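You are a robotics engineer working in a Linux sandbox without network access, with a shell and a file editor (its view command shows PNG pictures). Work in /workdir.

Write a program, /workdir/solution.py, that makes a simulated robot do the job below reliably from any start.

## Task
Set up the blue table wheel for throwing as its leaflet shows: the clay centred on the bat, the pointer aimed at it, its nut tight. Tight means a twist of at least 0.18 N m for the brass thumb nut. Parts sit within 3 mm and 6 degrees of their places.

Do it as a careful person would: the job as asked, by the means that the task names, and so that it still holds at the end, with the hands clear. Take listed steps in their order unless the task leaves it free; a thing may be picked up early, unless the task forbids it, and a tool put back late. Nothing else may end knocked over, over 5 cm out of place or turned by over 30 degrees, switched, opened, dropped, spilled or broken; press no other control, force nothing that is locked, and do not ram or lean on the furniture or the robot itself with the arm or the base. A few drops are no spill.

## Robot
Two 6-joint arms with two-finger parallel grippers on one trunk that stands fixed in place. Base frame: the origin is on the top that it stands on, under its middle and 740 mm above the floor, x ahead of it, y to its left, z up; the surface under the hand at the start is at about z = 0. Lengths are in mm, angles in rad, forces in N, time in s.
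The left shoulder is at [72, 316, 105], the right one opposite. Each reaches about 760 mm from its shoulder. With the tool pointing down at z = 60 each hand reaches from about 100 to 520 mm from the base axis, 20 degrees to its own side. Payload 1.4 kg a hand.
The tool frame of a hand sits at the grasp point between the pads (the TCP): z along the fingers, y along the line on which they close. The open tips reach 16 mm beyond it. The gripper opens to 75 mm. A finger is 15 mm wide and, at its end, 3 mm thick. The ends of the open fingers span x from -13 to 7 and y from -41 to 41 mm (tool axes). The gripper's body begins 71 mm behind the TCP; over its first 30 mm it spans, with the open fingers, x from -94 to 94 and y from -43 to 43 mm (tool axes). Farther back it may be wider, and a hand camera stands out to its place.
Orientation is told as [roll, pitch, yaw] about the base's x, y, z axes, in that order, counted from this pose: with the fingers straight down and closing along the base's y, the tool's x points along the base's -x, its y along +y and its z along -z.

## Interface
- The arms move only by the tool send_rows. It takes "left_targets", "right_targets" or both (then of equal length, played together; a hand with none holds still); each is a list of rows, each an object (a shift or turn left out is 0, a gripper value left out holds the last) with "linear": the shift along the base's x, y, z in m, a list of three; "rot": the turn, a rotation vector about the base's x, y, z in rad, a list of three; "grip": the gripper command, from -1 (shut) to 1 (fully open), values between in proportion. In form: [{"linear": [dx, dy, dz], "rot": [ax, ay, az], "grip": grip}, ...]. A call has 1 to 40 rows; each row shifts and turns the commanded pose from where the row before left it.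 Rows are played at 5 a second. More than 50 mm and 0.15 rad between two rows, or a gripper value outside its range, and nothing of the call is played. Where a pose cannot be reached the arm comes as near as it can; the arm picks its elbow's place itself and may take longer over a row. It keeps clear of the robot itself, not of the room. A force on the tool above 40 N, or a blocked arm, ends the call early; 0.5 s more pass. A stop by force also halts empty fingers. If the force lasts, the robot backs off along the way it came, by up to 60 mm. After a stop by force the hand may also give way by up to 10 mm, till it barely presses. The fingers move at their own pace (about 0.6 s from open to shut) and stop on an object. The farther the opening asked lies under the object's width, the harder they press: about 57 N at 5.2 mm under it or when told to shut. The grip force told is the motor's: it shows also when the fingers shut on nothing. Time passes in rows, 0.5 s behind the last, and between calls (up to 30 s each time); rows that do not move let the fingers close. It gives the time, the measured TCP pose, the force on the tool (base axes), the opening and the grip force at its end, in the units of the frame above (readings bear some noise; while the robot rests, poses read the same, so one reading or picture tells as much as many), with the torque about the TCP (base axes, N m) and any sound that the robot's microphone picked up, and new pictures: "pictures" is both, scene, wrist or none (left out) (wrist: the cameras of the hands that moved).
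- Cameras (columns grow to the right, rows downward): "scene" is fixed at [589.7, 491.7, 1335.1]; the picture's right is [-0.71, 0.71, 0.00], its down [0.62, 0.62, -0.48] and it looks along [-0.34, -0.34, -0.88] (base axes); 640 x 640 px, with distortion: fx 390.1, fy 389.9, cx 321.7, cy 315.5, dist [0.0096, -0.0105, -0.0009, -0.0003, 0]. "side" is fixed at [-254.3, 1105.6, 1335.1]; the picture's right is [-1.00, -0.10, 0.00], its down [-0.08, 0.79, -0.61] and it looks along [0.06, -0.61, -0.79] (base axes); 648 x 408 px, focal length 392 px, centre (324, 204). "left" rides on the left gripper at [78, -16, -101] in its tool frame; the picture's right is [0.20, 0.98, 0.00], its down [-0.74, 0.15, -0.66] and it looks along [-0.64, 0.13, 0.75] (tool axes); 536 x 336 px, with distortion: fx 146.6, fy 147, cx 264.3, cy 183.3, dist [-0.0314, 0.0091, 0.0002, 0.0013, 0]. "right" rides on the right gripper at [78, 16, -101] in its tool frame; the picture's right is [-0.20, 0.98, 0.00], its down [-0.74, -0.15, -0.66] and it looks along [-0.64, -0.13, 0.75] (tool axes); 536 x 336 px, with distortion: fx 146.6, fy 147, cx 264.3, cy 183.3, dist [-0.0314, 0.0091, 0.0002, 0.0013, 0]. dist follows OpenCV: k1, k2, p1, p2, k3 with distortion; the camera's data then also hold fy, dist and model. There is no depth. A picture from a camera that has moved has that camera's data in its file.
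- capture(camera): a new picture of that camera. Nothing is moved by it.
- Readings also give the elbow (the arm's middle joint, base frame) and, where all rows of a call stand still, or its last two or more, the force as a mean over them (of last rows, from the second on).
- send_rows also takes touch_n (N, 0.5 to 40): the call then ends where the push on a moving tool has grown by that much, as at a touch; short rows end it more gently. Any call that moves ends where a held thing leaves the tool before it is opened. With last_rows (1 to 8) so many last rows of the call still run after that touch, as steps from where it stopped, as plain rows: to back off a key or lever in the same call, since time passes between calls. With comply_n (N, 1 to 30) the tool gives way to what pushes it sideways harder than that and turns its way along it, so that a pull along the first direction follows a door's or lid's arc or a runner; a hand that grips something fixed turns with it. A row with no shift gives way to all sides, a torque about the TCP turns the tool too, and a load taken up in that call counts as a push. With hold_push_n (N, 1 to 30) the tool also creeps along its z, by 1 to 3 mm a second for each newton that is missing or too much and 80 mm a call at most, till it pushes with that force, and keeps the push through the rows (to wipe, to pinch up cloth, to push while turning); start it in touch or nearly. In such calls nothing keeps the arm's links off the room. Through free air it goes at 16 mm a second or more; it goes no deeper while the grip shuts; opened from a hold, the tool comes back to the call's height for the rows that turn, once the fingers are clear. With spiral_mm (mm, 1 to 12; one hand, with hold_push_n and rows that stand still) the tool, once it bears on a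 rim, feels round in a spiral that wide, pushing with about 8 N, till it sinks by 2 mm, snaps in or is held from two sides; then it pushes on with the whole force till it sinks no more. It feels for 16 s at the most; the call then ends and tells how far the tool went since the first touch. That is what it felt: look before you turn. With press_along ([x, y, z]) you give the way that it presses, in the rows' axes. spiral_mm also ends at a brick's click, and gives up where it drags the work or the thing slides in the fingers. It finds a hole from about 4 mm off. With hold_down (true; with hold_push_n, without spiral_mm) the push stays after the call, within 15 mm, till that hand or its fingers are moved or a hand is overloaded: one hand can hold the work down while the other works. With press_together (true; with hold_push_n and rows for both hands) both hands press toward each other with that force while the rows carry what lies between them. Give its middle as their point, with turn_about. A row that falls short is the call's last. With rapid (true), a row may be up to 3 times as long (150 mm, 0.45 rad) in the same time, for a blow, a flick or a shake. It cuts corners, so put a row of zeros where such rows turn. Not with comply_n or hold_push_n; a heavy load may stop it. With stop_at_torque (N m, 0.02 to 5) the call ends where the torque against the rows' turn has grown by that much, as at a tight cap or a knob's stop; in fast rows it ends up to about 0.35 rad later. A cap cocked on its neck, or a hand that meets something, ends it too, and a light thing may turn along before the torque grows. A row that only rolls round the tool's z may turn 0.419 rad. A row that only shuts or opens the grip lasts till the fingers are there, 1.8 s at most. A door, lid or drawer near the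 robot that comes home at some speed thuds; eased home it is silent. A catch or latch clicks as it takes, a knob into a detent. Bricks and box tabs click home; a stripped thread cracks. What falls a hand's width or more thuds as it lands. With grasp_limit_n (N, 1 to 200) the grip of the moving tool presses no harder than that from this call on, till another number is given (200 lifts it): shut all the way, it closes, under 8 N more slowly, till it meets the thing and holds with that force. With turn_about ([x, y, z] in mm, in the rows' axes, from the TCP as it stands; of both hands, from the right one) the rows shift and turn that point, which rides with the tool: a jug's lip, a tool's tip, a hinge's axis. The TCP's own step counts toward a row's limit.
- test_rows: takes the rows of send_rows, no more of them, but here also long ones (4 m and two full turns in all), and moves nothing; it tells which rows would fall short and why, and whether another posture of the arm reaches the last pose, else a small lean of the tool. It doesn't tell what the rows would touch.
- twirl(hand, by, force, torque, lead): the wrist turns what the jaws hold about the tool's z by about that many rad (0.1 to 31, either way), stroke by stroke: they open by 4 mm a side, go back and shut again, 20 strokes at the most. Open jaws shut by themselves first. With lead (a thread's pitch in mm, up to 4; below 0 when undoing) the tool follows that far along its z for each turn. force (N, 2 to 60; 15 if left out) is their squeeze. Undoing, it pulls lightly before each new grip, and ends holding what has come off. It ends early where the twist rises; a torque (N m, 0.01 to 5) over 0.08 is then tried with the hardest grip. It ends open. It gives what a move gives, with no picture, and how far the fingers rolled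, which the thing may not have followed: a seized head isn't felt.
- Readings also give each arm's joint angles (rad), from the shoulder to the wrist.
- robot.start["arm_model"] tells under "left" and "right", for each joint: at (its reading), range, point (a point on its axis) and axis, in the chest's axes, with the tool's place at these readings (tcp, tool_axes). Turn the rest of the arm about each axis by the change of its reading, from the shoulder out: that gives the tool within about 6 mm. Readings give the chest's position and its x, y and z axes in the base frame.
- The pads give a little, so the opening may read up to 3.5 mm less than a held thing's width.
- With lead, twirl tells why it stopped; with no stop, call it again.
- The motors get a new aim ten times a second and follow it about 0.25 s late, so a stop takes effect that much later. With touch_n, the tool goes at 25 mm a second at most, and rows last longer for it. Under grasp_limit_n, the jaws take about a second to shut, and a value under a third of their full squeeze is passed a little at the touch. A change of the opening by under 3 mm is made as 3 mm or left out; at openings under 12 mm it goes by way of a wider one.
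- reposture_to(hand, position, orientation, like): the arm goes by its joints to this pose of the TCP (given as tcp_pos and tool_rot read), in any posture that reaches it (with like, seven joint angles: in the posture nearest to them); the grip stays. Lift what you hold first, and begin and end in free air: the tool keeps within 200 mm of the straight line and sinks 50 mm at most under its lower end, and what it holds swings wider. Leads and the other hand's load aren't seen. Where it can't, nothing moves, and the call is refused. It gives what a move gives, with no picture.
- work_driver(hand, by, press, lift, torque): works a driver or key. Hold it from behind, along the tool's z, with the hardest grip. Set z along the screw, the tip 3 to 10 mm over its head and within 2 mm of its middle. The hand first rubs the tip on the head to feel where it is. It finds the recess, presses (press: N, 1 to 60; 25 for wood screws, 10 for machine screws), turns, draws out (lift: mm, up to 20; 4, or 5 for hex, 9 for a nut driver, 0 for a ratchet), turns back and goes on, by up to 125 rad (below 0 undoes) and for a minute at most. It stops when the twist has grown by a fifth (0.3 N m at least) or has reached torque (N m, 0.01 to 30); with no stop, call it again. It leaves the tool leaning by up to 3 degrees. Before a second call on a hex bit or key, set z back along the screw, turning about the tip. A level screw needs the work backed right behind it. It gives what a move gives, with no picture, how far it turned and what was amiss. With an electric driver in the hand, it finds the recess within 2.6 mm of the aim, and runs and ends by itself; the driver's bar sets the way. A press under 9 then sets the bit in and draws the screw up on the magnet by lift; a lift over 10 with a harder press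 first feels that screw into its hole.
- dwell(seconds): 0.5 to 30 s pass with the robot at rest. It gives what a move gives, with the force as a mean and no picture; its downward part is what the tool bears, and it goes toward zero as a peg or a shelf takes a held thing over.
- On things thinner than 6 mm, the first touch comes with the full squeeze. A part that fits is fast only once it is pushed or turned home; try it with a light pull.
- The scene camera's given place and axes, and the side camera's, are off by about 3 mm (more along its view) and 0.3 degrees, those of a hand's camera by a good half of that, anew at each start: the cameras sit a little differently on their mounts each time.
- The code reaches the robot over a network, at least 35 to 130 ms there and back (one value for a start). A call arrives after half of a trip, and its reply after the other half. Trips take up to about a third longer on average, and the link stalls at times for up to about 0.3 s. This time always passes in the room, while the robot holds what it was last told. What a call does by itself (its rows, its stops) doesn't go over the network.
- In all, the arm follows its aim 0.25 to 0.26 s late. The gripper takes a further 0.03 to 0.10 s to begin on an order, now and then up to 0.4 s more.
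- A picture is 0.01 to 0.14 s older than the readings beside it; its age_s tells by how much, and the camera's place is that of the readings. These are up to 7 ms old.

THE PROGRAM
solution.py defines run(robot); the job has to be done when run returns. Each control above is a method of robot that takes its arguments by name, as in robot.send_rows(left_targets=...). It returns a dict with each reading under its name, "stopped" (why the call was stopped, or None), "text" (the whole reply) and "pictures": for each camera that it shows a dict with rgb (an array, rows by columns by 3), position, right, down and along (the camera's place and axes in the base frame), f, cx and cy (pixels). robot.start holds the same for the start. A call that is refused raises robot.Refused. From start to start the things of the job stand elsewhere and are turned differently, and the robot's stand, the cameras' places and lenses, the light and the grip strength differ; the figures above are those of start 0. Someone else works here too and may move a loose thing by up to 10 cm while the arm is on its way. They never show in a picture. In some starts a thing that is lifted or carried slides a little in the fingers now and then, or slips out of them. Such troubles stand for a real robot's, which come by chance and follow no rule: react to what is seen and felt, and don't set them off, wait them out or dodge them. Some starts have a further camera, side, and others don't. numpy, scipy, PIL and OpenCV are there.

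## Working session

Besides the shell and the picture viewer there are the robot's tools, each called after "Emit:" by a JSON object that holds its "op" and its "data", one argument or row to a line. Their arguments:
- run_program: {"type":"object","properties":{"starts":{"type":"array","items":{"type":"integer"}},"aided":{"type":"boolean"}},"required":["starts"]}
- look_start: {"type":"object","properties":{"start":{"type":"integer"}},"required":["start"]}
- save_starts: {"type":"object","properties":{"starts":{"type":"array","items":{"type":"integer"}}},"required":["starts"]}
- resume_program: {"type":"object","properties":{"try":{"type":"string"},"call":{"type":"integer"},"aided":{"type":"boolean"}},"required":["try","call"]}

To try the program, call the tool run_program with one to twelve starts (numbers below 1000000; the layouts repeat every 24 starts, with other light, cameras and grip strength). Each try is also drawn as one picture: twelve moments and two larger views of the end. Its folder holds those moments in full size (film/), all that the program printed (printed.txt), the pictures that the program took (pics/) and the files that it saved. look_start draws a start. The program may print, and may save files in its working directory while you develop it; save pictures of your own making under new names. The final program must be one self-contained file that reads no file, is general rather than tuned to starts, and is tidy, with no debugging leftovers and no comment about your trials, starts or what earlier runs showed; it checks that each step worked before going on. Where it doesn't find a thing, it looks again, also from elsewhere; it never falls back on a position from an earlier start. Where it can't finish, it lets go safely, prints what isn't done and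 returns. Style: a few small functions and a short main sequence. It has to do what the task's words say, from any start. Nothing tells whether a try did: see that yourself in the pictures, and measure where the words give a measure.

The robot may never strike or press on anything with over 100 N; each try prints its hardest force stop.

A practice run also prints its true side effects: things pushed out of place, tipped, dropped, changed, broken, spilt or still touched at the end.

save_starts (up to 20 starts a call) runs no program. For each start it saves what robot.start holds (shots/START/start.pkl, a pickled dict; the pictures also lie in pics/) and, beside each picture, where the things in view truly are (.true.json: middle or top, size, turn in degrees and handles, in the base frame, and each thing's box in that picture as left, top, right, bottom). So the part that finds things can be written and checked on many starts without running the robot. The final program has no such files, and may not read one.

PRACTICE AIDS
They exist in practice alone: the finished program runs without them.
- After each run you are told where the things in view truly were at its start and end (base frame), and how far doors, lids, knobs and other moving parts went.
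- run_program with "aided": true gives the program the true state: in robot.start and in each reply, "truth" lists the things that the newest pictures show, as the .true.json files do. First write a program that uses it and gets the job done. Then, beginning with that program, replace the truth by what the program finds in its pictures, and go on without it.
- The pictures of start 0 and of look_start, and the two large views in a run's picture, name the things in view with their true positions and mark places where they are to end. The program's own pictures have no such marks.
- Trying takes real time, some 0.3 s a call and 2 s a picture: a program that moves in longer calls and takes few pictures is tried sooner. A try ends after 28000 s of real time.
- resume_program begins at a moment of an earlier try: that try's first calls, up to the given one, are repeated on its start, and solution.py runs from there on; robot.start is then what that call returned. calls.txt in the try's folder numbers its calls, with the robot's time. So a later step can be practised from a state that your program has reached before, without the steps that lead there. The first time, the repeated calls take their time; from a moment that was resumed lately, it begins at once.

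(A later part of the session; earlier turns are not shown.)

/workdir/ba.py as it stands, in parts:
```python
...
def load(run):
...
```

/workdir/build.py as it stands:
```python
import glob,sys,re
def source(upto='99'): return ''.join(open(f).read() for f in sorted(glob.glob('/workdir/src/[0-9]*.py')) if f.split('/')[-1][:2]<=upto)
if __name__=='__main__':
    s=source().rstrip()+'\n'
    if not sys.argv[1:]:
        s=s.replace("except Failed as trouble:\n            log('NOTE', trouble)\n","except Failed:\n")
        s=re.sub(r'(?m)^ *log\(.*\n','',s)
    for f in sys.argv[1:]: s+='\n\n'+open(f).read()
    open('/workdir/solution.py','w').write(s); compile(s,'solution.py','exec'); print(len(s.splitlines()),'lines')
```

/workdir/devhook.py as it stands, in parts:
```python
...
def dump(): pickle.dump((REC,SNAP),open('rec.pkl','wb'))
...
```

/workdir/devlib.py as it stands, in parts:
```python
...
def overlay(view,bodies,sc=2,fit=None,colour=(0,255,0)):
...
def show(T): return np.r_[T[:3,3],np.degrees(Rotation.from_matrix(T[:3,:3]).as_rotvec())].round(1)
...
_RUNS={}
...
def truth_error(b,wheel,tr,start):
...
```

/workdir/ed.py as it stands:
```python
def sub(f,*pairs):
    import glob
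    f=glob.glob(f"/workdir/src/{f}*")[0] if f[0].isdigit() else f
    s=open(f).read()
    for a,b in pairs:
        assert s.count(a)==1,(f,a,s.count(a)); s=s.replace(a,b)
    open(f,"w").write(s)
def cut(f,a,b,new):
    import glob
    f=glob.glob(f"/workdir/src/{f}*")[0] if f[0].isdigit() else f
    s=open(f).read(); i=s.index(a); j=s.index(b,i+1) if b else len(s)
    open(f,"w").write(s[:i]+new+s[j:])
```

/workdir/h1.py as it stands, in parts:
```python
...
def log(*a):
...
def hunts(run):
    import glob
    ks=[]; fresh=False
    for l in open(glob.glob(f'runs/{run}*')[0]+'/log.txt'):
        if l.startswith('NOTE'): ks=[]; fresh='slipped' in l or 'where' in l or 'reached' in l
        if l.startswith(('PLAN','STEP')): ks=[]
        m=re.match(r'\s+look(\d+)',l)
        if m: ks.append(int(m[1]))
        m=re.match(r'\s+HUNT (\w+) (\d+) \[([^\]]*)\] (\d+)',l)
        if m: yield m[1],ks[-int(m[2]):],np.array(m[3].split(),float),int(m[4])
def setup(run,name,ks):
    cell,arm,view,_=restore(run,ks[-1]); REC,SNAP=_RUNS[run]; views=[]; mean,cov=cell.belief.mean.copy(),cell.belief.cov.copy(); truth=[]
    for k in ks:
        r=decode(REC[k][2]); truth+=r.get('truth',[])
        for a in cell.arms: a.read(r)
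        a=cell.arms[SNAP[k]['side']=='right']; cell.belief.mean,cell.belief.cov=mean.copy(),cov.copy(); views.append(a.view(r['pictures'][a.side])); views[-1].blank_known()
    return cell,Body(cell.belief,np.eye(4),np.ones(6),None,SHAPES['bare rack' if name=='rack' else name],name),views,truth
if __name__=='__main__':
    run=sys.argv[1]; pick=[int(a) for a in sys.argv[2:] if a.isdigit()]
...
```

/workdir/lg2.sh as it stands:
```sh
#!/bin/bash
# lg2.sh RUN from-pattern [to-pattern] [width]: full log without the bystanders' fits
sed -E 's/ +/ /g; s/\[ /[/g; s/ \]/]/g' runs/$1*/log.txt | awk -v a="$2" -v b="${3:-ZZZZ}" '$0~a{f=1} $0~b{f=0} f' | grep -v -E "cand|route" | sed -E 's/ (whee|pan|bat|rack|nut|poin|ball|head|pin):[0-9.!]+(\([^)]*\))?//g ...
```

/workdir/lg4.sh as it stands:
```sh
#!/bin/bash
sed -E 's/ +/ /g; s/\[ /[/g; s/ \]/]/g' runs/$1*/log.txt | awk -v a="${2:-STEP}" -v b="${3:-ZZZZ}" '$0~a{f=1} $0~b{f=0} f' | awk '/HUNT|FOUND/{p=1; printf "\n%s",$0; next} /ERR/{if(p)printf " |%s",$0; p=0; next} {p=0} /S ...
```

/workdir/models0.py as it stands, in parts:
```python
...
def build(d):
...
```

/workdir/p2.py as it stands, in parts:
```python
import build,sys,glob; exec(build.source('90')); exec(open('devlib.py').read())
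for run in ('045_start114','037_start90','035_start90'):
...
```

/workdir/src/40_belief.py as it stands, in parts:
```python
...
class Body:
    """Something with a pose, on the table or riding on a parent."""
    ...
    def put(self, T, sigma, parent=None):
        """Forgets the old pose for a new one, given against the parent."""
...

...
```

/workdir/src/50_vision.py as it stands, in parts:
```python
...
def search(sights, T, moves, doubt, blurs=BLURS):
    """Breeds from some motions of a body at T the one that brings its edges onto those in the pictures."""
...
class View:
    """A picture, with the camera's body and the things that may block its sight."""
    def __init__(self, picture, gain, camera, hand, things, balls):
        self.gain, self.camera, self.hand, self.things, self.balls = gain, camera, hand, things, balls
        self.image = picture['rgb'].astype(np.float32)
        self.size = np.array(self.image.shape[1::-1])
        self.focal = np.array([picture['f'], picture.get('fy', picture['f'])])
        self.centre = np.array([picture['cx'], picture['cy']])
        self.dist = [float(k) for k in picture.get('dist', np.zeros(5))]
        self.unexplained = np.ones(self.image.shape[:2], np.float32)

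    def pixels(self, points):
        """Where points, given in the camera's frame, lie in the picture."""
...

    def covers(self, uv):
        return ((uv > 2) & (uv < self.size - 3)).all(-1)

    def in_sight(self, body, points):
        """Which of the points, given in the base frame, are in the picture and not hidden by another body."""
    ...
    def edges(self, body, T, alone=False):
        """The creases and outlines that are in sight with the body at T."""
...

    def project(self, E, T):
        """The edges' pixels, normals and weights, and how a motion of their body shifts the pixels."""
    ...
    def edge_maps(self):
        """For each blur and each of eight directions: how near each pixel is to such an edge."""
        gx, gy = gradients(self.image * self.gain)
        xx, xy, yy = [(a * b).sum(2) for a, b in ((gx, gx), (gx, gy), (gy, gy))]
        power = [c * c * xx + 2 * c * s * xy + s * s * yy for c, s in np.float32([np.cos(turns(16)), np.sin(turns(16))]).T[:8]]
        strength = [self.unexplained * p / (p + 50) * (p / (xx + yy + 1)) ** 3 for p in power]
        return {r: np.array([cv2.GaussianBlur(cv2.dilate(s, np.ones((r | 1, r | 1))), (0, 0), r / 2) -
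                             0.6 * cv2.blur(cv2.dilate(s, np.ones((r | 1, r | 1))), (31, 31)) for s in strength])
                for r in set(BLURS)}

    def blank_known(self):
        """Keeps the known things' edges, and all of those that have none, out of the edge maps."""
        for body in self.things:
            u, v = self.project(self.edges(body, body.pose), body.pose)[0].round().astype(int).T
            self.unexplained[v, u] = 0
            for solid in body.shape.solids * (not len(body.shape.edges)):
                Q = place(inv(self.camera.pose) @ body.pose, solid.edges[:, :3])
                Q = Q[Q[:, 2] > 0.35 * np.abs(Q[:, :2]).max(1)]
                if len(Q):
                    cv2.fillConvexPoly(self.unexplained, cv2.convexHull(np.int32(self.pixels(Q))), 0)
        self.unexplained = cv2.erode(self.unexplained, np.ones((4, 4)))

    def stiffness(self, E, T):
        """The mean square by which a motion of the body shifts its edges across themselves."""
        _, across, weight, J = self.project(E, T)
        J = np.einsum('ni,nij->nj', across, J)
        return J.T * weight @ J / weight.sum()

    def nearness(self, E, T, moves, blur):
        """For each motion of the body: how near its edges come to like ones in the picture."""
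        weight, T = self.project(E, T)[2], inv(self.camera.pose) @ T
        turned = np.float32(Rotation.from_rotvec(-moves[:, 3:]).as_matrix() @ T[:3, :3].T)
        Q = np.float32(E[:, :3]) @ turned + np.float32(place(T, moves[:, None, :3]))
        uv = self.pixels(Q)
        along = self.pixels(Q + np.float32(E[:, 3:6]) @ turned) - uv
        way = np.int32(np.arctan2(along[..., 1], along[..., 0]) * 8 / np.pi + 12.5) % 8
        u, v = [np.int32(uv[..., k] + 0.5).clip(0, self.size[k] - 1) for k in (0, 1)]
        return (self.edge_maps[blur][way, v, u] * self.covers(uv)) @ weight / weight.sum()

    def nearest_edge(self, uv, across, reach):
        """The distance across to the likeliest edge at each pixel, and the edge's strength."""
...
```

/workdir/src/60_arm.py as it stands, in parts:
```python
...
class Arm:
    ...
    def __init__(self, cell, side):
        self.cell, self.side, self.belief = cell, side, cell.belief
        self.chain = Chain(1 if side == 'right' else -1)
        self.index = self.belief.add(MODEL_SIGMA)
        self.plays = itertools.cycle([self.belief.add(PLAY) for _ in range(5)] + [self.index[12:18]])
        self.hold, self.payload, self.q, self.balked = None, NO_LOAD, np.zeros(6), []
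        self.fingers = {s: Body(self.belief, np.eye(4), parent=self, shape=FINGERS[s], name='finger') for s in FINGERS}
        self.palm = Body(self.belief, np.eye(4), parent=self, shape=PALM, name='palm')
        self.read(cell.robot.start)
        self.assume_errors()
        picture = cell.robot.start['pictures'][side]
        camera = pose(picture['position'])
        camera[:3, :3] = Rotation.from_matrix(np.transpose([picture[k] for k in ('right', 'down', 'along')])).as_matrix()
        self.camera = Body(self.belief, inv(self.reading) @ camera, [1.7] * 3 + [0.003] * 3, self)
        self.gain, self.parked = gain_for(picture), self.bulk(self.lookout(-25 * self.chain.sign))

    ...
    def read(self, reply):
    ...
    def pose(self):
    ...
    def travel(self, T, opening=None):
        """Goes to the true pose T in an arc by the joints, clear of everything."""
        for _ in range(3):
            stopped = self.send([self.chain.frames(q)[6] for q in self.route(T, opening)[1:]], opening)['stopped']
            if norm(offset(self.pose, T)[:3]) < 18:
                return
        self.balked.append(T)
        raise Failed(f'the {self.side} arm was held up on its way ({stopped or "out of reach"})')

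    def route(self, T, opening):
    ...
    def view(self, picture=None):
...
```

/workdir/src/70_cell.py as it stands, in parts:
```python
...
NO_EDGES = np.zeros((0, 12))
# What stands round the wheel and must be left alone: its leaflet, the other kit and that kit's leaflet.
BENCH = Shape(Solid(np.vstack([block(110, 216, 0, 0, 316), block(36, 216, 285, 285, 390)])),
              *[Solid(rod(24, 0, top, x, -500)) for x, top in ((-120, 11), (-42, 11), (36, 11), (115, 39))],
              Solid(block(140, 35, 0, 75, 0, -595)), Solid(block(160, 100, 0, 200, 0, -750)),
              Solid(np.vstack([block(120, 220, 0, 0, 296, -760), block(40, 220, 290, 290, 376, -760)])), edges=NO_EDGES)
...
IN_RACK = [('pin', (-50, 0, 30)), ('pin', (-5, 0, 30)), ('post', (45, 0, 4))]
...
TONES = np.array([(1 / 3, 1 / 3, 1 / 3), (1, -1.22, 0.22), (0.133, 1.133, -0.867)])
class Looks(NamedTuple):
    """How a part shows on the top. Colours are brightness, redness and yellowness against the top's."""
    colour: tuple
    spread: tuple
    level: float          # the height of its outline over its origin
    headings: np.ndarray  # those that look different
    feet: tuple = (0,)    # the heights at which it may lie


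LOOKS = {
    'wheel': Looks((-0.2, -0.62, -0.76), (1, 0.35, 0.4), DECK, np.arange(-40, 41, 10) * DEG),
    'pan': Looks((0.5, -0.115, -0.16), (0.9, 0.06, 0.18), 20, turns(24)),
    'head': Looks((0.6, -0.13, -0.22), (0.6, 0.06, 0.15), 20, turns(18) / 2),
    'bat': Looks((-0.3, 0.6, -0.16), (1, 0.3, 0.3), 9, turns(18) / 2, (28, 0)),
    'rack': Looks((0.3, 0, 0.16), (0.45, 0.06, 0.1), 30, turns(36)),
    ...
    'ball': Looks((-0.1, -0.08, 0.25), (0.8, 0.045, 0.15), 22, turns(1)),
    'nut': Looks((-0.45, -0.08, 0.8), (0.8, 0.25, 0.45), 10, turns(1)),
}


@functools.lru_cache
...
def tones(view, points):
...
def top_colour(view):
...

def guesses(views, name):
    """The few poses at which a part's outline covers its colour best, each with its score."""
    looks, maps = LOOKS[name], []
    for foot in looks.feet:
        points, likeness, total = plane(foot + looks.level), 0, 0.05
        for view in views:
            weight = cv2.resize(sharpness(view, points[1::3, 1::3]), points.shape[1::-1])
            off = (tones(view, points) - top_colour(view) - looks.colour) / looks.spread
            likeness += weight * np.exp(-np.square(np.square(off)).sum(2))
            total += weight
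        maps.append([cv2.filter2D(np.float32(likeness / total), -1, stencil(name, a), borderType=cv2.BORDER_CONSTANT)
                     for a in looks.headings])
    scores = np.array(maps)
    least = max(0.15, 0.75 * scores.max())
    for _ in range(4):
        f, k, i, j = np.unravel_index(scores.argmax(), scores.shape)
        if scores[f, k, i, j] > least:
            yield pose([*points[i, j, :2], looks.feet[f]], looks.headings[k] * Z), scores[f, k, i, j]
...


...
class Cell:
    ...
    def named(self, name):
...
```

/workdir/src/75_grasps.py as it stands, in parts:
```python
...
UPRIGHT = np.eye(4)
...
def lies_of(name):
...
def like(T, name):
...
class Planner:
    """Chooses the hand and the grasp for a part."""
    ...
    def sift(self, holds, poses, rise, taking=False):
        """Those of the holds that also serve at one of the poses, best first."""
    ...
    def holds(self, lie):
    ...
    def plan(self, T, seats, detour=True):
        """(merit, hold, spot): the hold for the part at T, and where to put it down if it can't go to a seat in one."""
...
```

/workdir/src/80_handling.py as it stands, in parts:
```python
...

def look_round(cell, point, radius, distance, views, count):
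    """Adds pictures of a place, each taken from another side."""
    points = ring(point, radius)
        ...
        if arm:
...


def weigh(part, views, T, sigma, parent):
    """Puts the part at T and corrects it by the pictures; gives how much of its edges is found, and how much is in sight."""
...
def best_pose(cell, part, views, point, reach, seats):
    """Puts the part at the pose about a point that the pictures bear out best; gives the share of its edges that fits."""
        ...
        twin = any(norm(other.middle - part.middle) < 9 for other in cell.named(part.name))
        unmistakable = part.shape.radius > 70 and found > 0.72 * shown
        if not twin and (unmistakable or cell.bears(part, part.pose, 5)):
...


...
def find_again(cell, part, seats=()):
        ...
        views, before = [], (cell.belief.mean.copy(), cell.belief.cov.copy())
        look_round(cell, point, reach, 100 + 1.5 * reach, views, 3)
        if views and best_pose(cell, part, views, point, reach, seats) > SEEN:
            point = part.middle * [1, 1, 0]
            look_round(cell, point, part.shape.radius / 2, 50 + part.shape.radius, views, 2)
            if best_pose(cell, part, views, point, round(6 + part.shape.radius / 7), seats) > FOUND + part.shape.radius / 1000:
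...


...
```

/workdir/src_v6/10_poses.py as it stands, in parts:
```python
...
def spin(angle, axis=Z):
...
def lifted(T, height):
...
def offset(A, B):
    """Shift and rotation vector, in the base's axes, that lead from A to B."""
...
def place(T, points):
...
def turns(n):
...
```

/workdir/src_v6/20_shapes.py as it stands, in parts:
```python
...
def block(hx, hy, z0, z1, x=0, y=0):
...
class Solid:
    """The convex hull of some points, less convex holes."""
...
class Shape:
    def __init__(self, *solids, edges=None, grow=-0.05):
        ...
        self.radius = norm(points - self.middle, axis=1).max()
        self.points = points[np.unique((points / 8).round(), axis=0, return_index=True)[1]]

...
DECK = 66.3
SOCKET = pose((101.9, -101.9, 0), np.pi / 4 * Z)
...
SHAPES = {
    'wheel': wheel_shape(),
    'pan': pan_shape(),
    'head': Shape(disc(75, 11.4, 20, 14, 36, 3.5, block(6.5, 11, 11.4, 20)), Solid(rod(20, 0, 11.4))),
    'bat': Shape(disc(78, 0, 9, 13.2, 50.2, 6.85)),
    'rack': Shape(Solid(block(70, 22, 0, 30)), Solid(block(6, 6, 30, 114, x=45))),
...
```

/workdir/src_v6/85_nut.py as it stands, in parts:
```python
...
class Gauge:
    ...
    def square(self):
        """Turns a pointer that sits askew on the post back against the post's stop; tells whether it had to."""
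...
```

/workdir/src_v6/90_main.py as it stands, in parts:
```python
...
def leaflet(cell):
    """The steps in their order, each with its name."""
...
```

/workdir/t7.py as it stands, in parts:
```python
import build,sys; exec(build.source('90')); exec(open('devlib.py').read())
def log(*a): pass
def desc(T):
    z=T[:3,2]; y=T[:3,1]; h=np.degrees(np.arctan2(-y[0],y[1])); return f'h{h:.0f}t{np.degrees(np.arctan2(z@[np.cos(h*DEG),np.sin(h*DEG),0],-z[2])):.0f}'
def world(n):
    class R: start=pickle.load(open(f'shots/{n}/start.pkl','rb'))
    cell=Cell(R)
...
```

View /workdir/runs/046_start120/film.png

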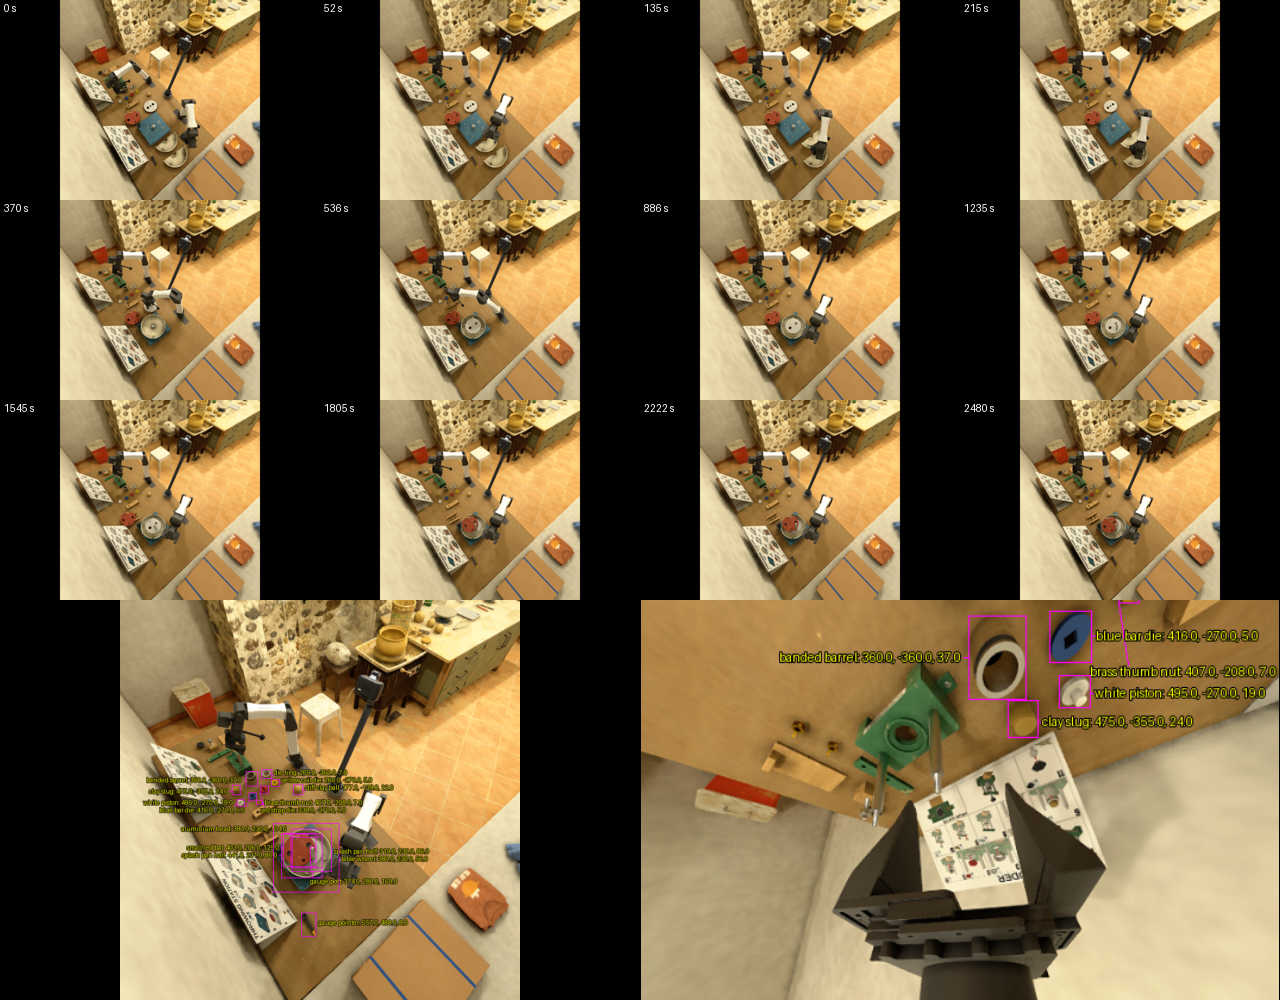

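```bash
cd /workdir && cat > h2.py <<'E'
import sys,glob; args=sys.argv[1:]; sys.argv=sys.argv[:1]
exec(open('h1.py').read().split("if __name__")[0])
def results(run):
    L=open(glob.glob(f'runs/{run}*')[0]+'/log.txt').read().split('\n')
    for i,l in enumerate(L):
        m=re.search(r'HUNT .*-> ([0-9.]+) \[([^\]]*)\]',l)
        if m:
            v=np.array(m[2].split(),float); e=re.search(r'ERR \w+ \[([^\]]*)\]',L[i+1])
            yield float(m[1]),pose(v[:3],np.radians(v[3:])),(np.array(e[1].split(),float) if e else None)
if __name__=='__main__':
  D=[]
  for run in args:
    for i,((name,ks,point,reach),(fit,T,err)) in enumerate(zip(hunts(run),results(run))):
        if name not in('pin','post','pointer','nut','ball'): continue
        cell,part,views,truth=setup(run,name,ks); part.put(T,np.ones(6)); st=int(run.split('start')[1])
        D.append(dict(run=run,i=i,name=name,n=len(ks),fit=fit,T=T,point=point,reach=reach,err=truth_error(part,cell.named('wheel')[0],truth,st),crops=[],tones=[]))
        if not fit: continue
        weigh(part,views,T,[1.5,1.5,1,.01,.01,.03],None)
        for v in views:
            uv=v.pixels(place(inv(v.camera.pose),part.middle)); d=norm(part.middle-v.camera.pose[:3,3]); h=int(max(14,1.3*part.shape.radius*147/d))
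            D[-1]['crops'].append(cv2.resize(cv2.getRectSubPix(np.uint8(255*(v.image[:,:,::-1]/255)**.7),(2*h,2*h),tuple(map(float,uv))),(72,72),interpolation=cv2.INTER_CUBIC))
            P=place(part.pose,np.vstack([s.middle+0.5*(s.edges[::3,:3]-s.middle) for s in part.shape.solids])); P=P[v.in_sight(part,P)]
            D[-1]['tones'].append((np.median(tones(v,P[None])[0],0),top_colour(v)) if len(P) else None)
    _RUNS.clear()
  pickle.dump(D,open(f'hd_{args[0]}.pkl','wb'))
E
(python h2.py 045_start107 045_start109 045_start114 046_start109 046_start120 > o1.out 2>&1 &); python h2.py 046_start112 046_start115 046_start135 2>&1 | tail -3; cat o1.out; cat > h3.py <<'E'
import pickle,glob,cv2,numpy as np
D=sum([pickle.load(open(f,'rb')) for f in sorted(glob.glob('hd_*.pkl'))],[])
tiles=[]
for d in D:
    if d['name']=='pin' and d['n']==5 and d['fit']>.45:
        ok=d['err'] is not None and np.linalg.norm(d['err'][:3])<5
        im=np.hstack(d['crops'][-2:]); cv2.putText(im,f"{d['run'][-3:]}/{d['i']} {d['fit']}",(1,10),0,.38,(0,255,0) if ok else (255,0,255)); tiles.append((ok,im))
tiles=[t for _,t in sorted(tiles,key=lambda t:-t[0])]; tiles+=[tiles[0]*0]*(-len(tiles)%8)
cv2.imwrite('v/l.png',np.vstack([np.hstack(tiles[k:k+8]) for k in range(0,len(tiles),8)]))
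E
python h3.py
```

```text
Traceback (most recent call last):
  File "/workdir/h3.py", line 8, in <module>
    tiles=[t for _,t in sorted(tiles,key=lambda t:-t[0])]; tiles+=[tiles[0]*0]*(-len(tiles)%8)
                        ~~~~~~^^^^^^^^^^^^^^^^^^^^^^^^^^
  File "/workdir/h3.py", line 8, in <lambda>
    tiles=[t for _,t in sorted(tiles,key=lambda t:-t[0])]; tiles+=[tiles[0]*0]*(-len(tiles)%8)
                                                  ^^^^^
TypeError: The numpy boolean negative, the `-` operator, is not supported, use the `~` operator or the logical_not function instead.
```

View /workdir/v/l.png

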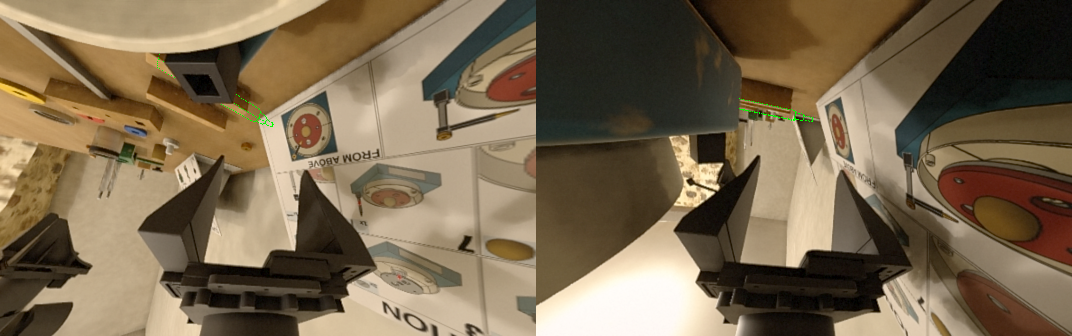

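```bash
cd /workdir && sed -i 's/key=lambda t:-t\[0\]/key=lambda t:not t[0]/' h3.py && ls hd_* && python h3.py
```

```text
hd_045_start107.pkl
hd_046_start112.pkl
```

View /workdir/v/l.png

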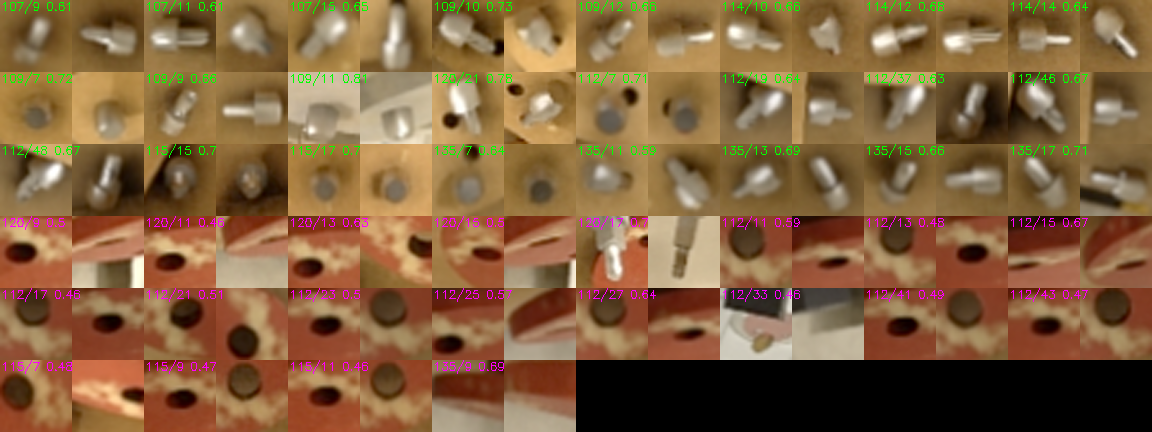

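```bash
cd /workdir && cat > h4.py <<'E'
import pickle,glob,numpy as np
np.set_printoptions(precision=2,suppress=True,linewidth=200)
D=sum([pickle.load(open(f,'rb')) for f in sorted(glob.glob('hd_*.pkl'))],[])
for name in ('pin','post','pointer','nut','ball'):
  for want in (True,False):
    A=np.array([a-b for d in D if d['name']==name and d['fit']>.4 and (d['err'] is not None and np.linalg.norm(d['err'][:3])<5)==want for a,b in filter(None,d['tones'][-2 if d['n']==5 else 0:])])
    if len(A): print(name,want,len(A),*[np.percentile(A[:,k],[0,5,25,50,75,95,100]) for k in range(3)])
E
python h4.py
```

```text
pin True 116 [-1.01 -0.42  0.05  0.2   0.3   0.46  0.6 ] [-0.13 -0.12 -0.1  -0.09 -0.07 -0.02  0.07] [-0.41 -0.36 -0.32 -0.29 -0.27 -0.22 -0.17]
pin False 128 [-1.87 -1.45 -0.79 -0.05  0.13  0.32  0.86] [-0.14 -0.05  0.06  0.1   0.31  0.63  0.83] [-0.99 -0.63 -0.31 -0.18 -0.09 -0.05 -0.02]
post True 30 [-0.22 -0.08  0.08  0.22  0.39  0.57  0.59] [-0.12 -0.12 -0.11 -0.11 -0.09 -0.08 -0.06] [-0.4  -0.38 -0.34 -0.31 -0.29 -0.28 -0.27]
post False 40 [-0.36 -0.31  0.3   0.52  0.68  0.85  0.89] [-0.12 -0.12 -0.11 -0.11 -0.1   0.01  0.01] [-0.37 -0.36 -0.33 -0.28 -0.21  0.05  0.07]
pointer True 80 [-1.97 -1.69 -1.15 -0.92 -0.79 -0.65 -0.18] [-0.12 -0.1  -0.08 -0.06 -0.04 -0.01  0.01] [-1.17 -0.98 -0.86 -0.8  -0.74 -0.63 -0.02]
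pointer False 34 [-0.02  0.03  0.12  0.48  0.58  0.65  0.67] [-0.12 -0.12 -0.11 -0.11 -0.06  0.01  0.05] [-0.25 -0.24 -0.22 -0.18 -0.16 -0.09  0.02]
nut True 63 [-1.06 -1.   -0.74 -0.65 -0.42 -0.3  -0.14] [-0.18 -0.16 -0.15 -0.12 -0.01  0.13  0.17] [0.06 0.14 0.57 0.77 0.84 0.88 0.93]
nut False 5 [-0.32 -0.25  0.04  0.1   0.43  0.54  0.57] [-0.15 -0.14 -0.1  -0.09 -0.09 -0.02  0.  ] [-0.48 -0.44 -0.31 -0.18 -0.18 -0.06 -0.03]
ball True 60 [-0.67 -0.45 -0.19  0.12  0.22  0.33  0.39] [-0.08 -0.08 -0.08 -0.07 -0.07 -0.05 -0.  ] [0.   0.17 0.18 0.19 0.21 0.24 0.29]
```

```bash
cd /workdir && python - <<'E'
from ed import *
sub('50',("        self.unexplained = np.ones(self.image.shape[:2], np.float32)\n","        self.unexplained, self.tinted = np.ones((2, *self.image.shape[:2]), np.float32)\n"),
("strength = [self.unexplained * p /","strength = [self.unexplained * self.tinted * p /"),
("""            J = np.einsum('ni,nij->nj', across, J)
            reach = 1.6 + np.minimum(2.5 * np.sqrt((J @ doubt * J).sum(1)), reach)
            miss, strength = self.nearest_edge(uv, across, reach)
""","""            J = np.einsum('ni,nij->nj', across, J)
            reach = 1.6 + np.minimum(2.5 * np.sqrt((J @ doubt * J).sum(1)), reach)
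            miss, strength = self.nearest_edge(uv, across, reach)
            length, strength = length * (self.unexplained[self.index(uv)] + 1e-3), strength * self.tinted[self.index(uv)]
"""),
("""        u, v = [np.int32(uv[..., k] + 0.5).clip(0, self.size[k] - 1) for k in (0, 1)]
        return (self.edge_maps[blur][way, v, u] * self.covers(uv)) @ weight / weight.sum()
""","""        return (self.edge_maps[blur][(way, *self.index(uv))] * self.covers(uv)) @ weight / weight.sum()
"""),
("""            u, v = self.project(self.edges(body, body.pose), body.pose)[0].round().astype(int).T
            self.unexplained[v, u] = 0
""","""            self.unexplained[self.index(self.project(self.edges(body, body.pose), body.pose)[0])] = 0
"""),
("""    def covers(self, uv):""","""    def index(self, uv):
        return tuple(np.int32(uv[..., k] + 0.5).clip(0, self.size[k] - 1) for k in (1, 0))

    def covers(self, uv):"""))
sub('70',("""    'nut': Looks((-0.45, -0.08, 0.8), (0.8, 0.25, 0.45), 10, turns(1)),
""","""    'nut': Looks((-0.45, -0.08, 0.8), (0.8, 0.25, 0.45), 10, turns(1)),
    'pin': Looks((0.2, -0.09, -0.3), (0.9, 0.09, 0.15), 8, turns(1)),
    'post': Looks((0.2, -0.1, -0.31), (0.7, 0.08, 0.15), 12, turns(1)),
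"""),
("""            off = (tones(view, points) - top_colour(view) - looks.colour) / looks.spread
            likeness += weight * np.exp(-np.square(np.square(off)).sum(2))
""","""            likeness += weight * looks.likeness(tones(view, points) - top_colour(view))
"""),
("""    feet: tuple = (0,)    # the heights at which it may lie
""","""    feet: tuple = (0,)    # the heights at which it may lie

    def likeness(self, colours, leeway=1.0):
        return np.exp(-np.square(np.square((colours - self.colour) / self.spread / leeway)).sum(2))
"""),
("""def guesses(views, name):""","""def focus(view, part):
    \"\"\"From now on only those edges count in the picture that can be the part's.\"\"\"
    view.blank_known()
    if not part.shape.large:
        likeness = LOOKS[part.name].likeness(np.log(cv2.blur(view.image, (3, 3)) + 8) @ TONES.T - top_colour(view), 1.3)
        view.tinted = cv2.dilate(np.float32(likeness), np.ones((7, 7)))


def guesses(views, name):"""))
sub('20',("""        self.points = points[np.unique""","""        self.large = self.radius > 70
        self.points = points[np.unique"""))
sub('80',("unmistakable = part.shape.radius > 70 and","unmistakable = part.shape.large and"),
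("def look_round(cell, point, radius, distance, views, count):\n    \"\"\"Adds pictures of a place,","def look_round(cell, part, point, radius, distance, views, count):\n    \"\"\"Adds pictures of a place where the part may be,"),
("views[-1].blank_known()","focus(views[-1], part)"),
("look_round(cell, point, reach,","look_round(cell, part, point, reach,"),("look_round(cell, point, part.shape","look_round(cell, part, point, part.shape"))
sub('h1.py',("views[-1].blank_known()","focus(views[-1],Body(cell.belief,None,(),None,SHAPES[name],name))"))
sub('60',("""            if norm(offset(self.pose, T)[:3]) < 18:
                return
""","""            if norm(offset(self.pose, T)[:3]) < 18:
                return
            if stopped:
                break
"""))
E
cat > h5.py <<'E'
import sys; A=sys.argv[1:]; exec(open('h2.py').read().split("if __name__=='__main__':\n")[0])
for run in A:
    out=[]
    for i,((name,ks,point,reach),(fit,T,err)) in enumerate(zip(hunts(run),results(run))):
        if name not in('pin','post','pointer','nut','ball') or sum(o[0]==name for o in out)>=14: continue
        cell,part,views,truth=setup(run,name,ks); st=int(run.split('start')[1])
        f=best_pose(cell,part,views,point,reach,[(h,pose((0,y,20))) for h in cell.named('head') for y in (58.1,-58.1) if name=='pin']+[(h,pose(at)) for h in cell.named('rack') for n,at in IN_RACK if n==name]); e=truth_error(part,cell.named('wheel')[0],truth,st)
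        ok=lambda e:'+' if e is not None and norm(e[:3])<6 else '-'
        out.append((name,f"{i}{name[:3]}{len(ks)} {ok(err)}{fit*100:.0f}>{ok(e)}{f*100:.0f}"))
    print(run,' | '.join(o[1] for o in out),flush=True); _RUNS.clear()
E
(python h5.py 046_start120 045_start107 045_start109 046_start109 > o1.out 2>&1 &); (python h5.py 046_start112 046_start115 046_start135 > o2.out 2>&1 &) ; ./lg4.sh 046_start115 "STEP pointer" "STEP nut" | grep -E "FOUND|PLAN|NOTE" | cut -c1-110; ./lg2.sh 046_start115 "STEP pointer" "STEP nut" 150 | grep -B3 -E "NOTE (the|the left)" | cut -c1-150 | tail -14
```

```text
PLAN pointer left 0.4 True [-3.1 0. 20. 0. 160. 0.]
NOTE DROP pointer [552. 366. 68.]
NOTE the pointer slipped out of the fingers
 FOUND pointer [561. 360.7 11.9 -76.8 -61.4 66.3] | ERR pointer [1.3 0.6 0. 90.9 90.]
PLAN pointer left 0.57 True [42.3 -12.4 5. -89.4 11.8 -11.8]
PLAN pointer left -0.25 True [48.1 -13.5 5. -89. -15.7 15.7]
PLAN pointer left 0.44 True [52.4 0. 7.7 142.8 -0. -109.6]
NOTE the pointer slipped out of the fingers
 FOUND pointer [347.2 345.9 9.7 -84.8 34.3 -33.6] | ERR pointer [0.3 0.7 1. 89.9 90.]
PLAN pointer left 0.71 True [40.2 -13.2 5. 33.8 107.3 107.3]
PLAN pointer left -0.48 True [48.1 -13.5 5. -89. -15.7 15.7]
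NOTE the pointer slipped out of the fingers
 FOUND pointer [403. 405. 14.2 -141.9 109.7 1.3] | ERR pointer [-0.1 1.2 0.4 179. 176.]
PLAN pointer left -0.38 True [48.1 0. -8.5 0. -20. 0.]
NOTE the left arm was held up on its way (stopped in row 3 (left hand): the arm was blocked (forearm
 FOUND pointer [381. 462.2 -0.1 -0.1 -0.3 122.4] | ERR pointer [0.8 1.5 -1.6 0.2 0.]
PLAN pointer left 0.83 False [5.8 -0. 19.3 -169.1 0. 61.6]
 look777 l [0.5 0.1 -0.1 0. -0.1 -0.] POIN*:0.81([0.4 -0.1 -1.8]0.3)
 ERR pointer [-0.2 1.1 1.5 90.1 90.]
778 t2099.0 l n11 at [377.6 354.2 80.8] want [77.9 4.7 -31.7] lag [-6.7 -0.8 4.] F [-2.8 -0.8 -0.3] M [0.0, 0.0, -0.04] w 0.0 41.0 @ 9 (left hand): th
NOTE the pointer slipped out of the fingers
--
828 t2267.8 l n1 {'grasp_limit_n': 200} at [386.6 347.7 22.3] want [0. 0. 0.] lag [0.2 0.2 -0.2] F [0.6 -0.3 2.] M [-0.04, 0.03, 0.05] w 9.0 53.0 
829 t2269.5 l n6 at [387.6 348. 51.4] want [0.1 -0. 32.1] lag [0.9 0.3 -3.1] F [0. 0.4 -2.1] M [0.0, -0.02, 0.02] w 9.0 53.2 
830 t2270.6 l n1 at [386.7 347.4 66.1] want [0. -0. 15.] lag [-0.9 -0.6 -0.4] F [-0.6 -0.1 -0.2] M [-0.01, 0.03, 0.01] w 0.0 40.8 @ 1 (left hand): the
NOTE the pointer slipped out of the fingers
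--
857 t2399.6 l n40 at [327.9 517.9 97.] want [-92.9 166.4 16.6] lag [6.7 -4.2 21.6] F [0.8 -0.1 0.9] M [-0.03, 0.02, 0.0] w 11.0 53.7 @ 35 (left hand):
858 t2400.7 l n3 at [327.5 518.4 97.] want [-7. 4.8 -21.3] lag [6.6 -4.4 21.3] F [0.6 0.6 -0.1] M [-0.13, -0.12, -0.01] w 11.0 53.1 @ 3 (left hand): t
859 t2401.9 l n3 at [327.1 518.7 97.2] want [-6.6 4.4 -21.4] lag [6.1 -4.1 21.5] F [1.7 -2.9 4.] M [-0.03, -0.02, 0.02] w 11.0 52.9 @ 3 (left hand): t
NOTE the left arm was held up on its way (@ 3 (left hand): the arm was blocked (forearm on something outside); the commanded pose is now the measured 
```

```bash
cd /workdir && cat > o3.py <<'E'
import build,sys,glob; exec(build.source('90')); exec(open('devlib.py').read())
ims=[]
for n in (19,0,15,2):
    S=pickle.load(open(f'shots/{n}/start.pkl','rb')); wy=430 if n==15 else 230 if n in(0,1,4,9,10,11,12,14) else 130
    for c in ('scene','side','left'):
        if c not in S['pictures'] or (c=='left' and 'side' in S['pictures']): continue
        p=S['pictures'][c]; v=View(p,1,None,None,None,None); C=pose(p['position']); C[:3,:3]=np.transpose([p[k] for k in ('right','down','along')])
        x,y=np.mgrid[800:-100:-3,1200:300:-3]; P=np.stack([x,y+wy,0*x+float(sys.argv[1])],-1)
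        im=np.uint8(cv2.remap(v.image,np.float32(v.pixels(place(inv(C),P))),None,cv2.INTER_LINEAR))[:,:,::-1].copy()
        for k in range(0,900,100):
            im[k//3,::4]=(0,255,0); im[::4,k//3]=(0,255,0); cv2.putText(im,str((800-k)//100),(0,k//3+10),0,.35,(255,255,0)); cv2.putText(im,str((1200-k)//100),(k//3,295),0,.35,(255,255,0))
        cv2.putText(im,f'{n}{c}',(200,12),0,.5,(255,0,255)); ims.append(im); print(n,c,np.round(p['position'])-[0,wy,0])
cv2.imwrite('v/l.png',np.vstack([np.hstack(ims[0::2]),np.hstack(ims[1::2])]))
E
python o3.py 40
```

```text
19 scene [ 336.  422. 1479.]
19 side [ -541. -1697.  1479.]
0 scene [ 590.  262. 1335.]
0 side [-254.  876. 1335.]
15 scene [ 588. -279. 1502.]
15 side [-1422.   959.   960.]
2 scene [ 654.  304. 1258.]
2 side [-1569. -1828.  1488.]
```

View /workdir/v/l.png

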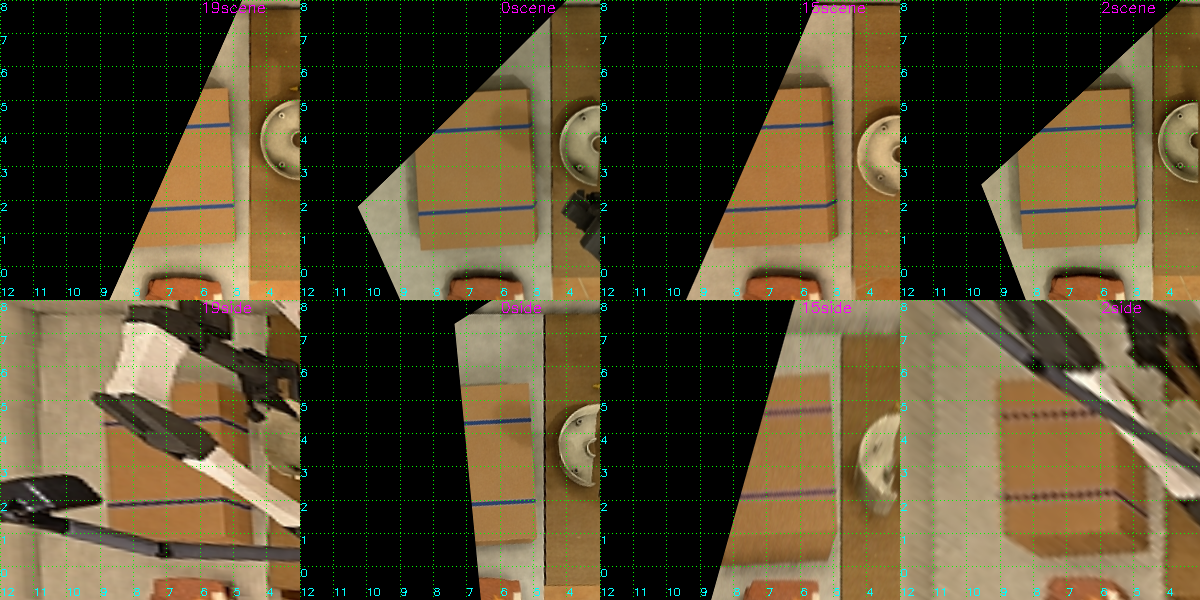

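```bash
cd /workdir && python - <<'E'
from ed import *
sub('70',("# What stands round the wheel and must be left alone: its leaflet, the other kit and that kit's leaflet.","# What stands round the wheel and must be left alone: its leaflet, the next counter with its stock, the other kit."),
("""block(36, 216, 285, 285, 390)])),
""","""block(36, 216, 285, 285, 390)])),
              Solid(block(450, 300, 0, 20, 0, 760)), Solid(block(245, 175, 0, 78, -80, 675)),
"""))
E
cat > p1.py <<'E'
import sys; A=sys.argv[1:]; exec(open('h2.py').read().split("if __name__=='__main__':\n")[0])
exec(open('t7.py').read().split('def log(*a): pass')[1].split('def world')[0])
def seat_of(cell,name):
    W=cell.named('wheel')[0].pose
    return like(W@{'pin':pose((0,-58.1,114.3)),'post':lifted(SOCKET,DECK),'pointer':lifted(SOCKET,DECK+110.3)@spin(np.pi/2),'nut':lifted(SOCKET,DECK+131.5),'ball':pose(123.3*Z),'bat':pose(114.3*Z),'head':pose(94.3*Z),'pan':lifted(spin(np.pi/2),DECK)}[name],name)
def case(run,i):
    name,ks,point,reach=list(hunts(run))[i]; fit,T,err=list(results(run))[i]
    cell,part,views,truth=setup(run,name,ks); part.put(T,np.ones(6)); cell.things.append(part); return cell,part,views
if __name__=='__main__':
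  ims=[]
  for run,i in zip(A[::2],A[1::2]):
    cell,part,views=case(run,int(i)); T=part.pose; ims.append(np.vstack([overlay(v,[part],1)[:230,70:470] for v in views[-2:]]))
    P=Planner(cell,part); now=max(lies_of(part.name),key=lambda lie:(T@inv(lie))[2,2]); first=P.sift(P.holds(now),[T],P.kind.sink*(now is UPRIGHT),True)
    print(part.name,show(T),len(first),[(h.arm.side[0],round(float(h.merit),2),desc(T@h.grasp.askew)) for h in first[:5]]); m,h,s=P.plan(T,seat_of(cell,part.name)); print('  plan',m,s is not None)
  cv2.imwrite('v/l.png',np.hstack(ims))
E
for r in 046_start112 046_start115 046_start135; do grep HUNT runs/$r/log.txt | cat -n | awk '{print $1-1,$3}' | uniq -f1 | tr '\n' ' '; grep -c HUNT runs/$r/log.txt; done
```

```text
0 pan 4 head 6 pin 49 bat 51 ball 55 post 57 pointer 59 nut 61
0 pan 4 head 6 pin 18 bat 20 ball 24 post 26 pointer 36 nut 54
0 pan 4 head 6 pin 18 bat 20 ball 22 post 24 pointer 54 nut 56
```

```bash
cd /workdir && python p1.py 046_start112 48 046_start115 53 046_start135 53
```

```text
pin [ 415.4 -248.7    6.2   90.3   52.8  -90.3] 0 []
  plan -9 False
nut [ 469.3 -115.3    0.1   -0.    -0.  -138. ] 0 []
  plan -9 False
pointer [577.8 629.5  12.  -72.4 -69.4  74.4] 0 []
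  plan -9 False
```

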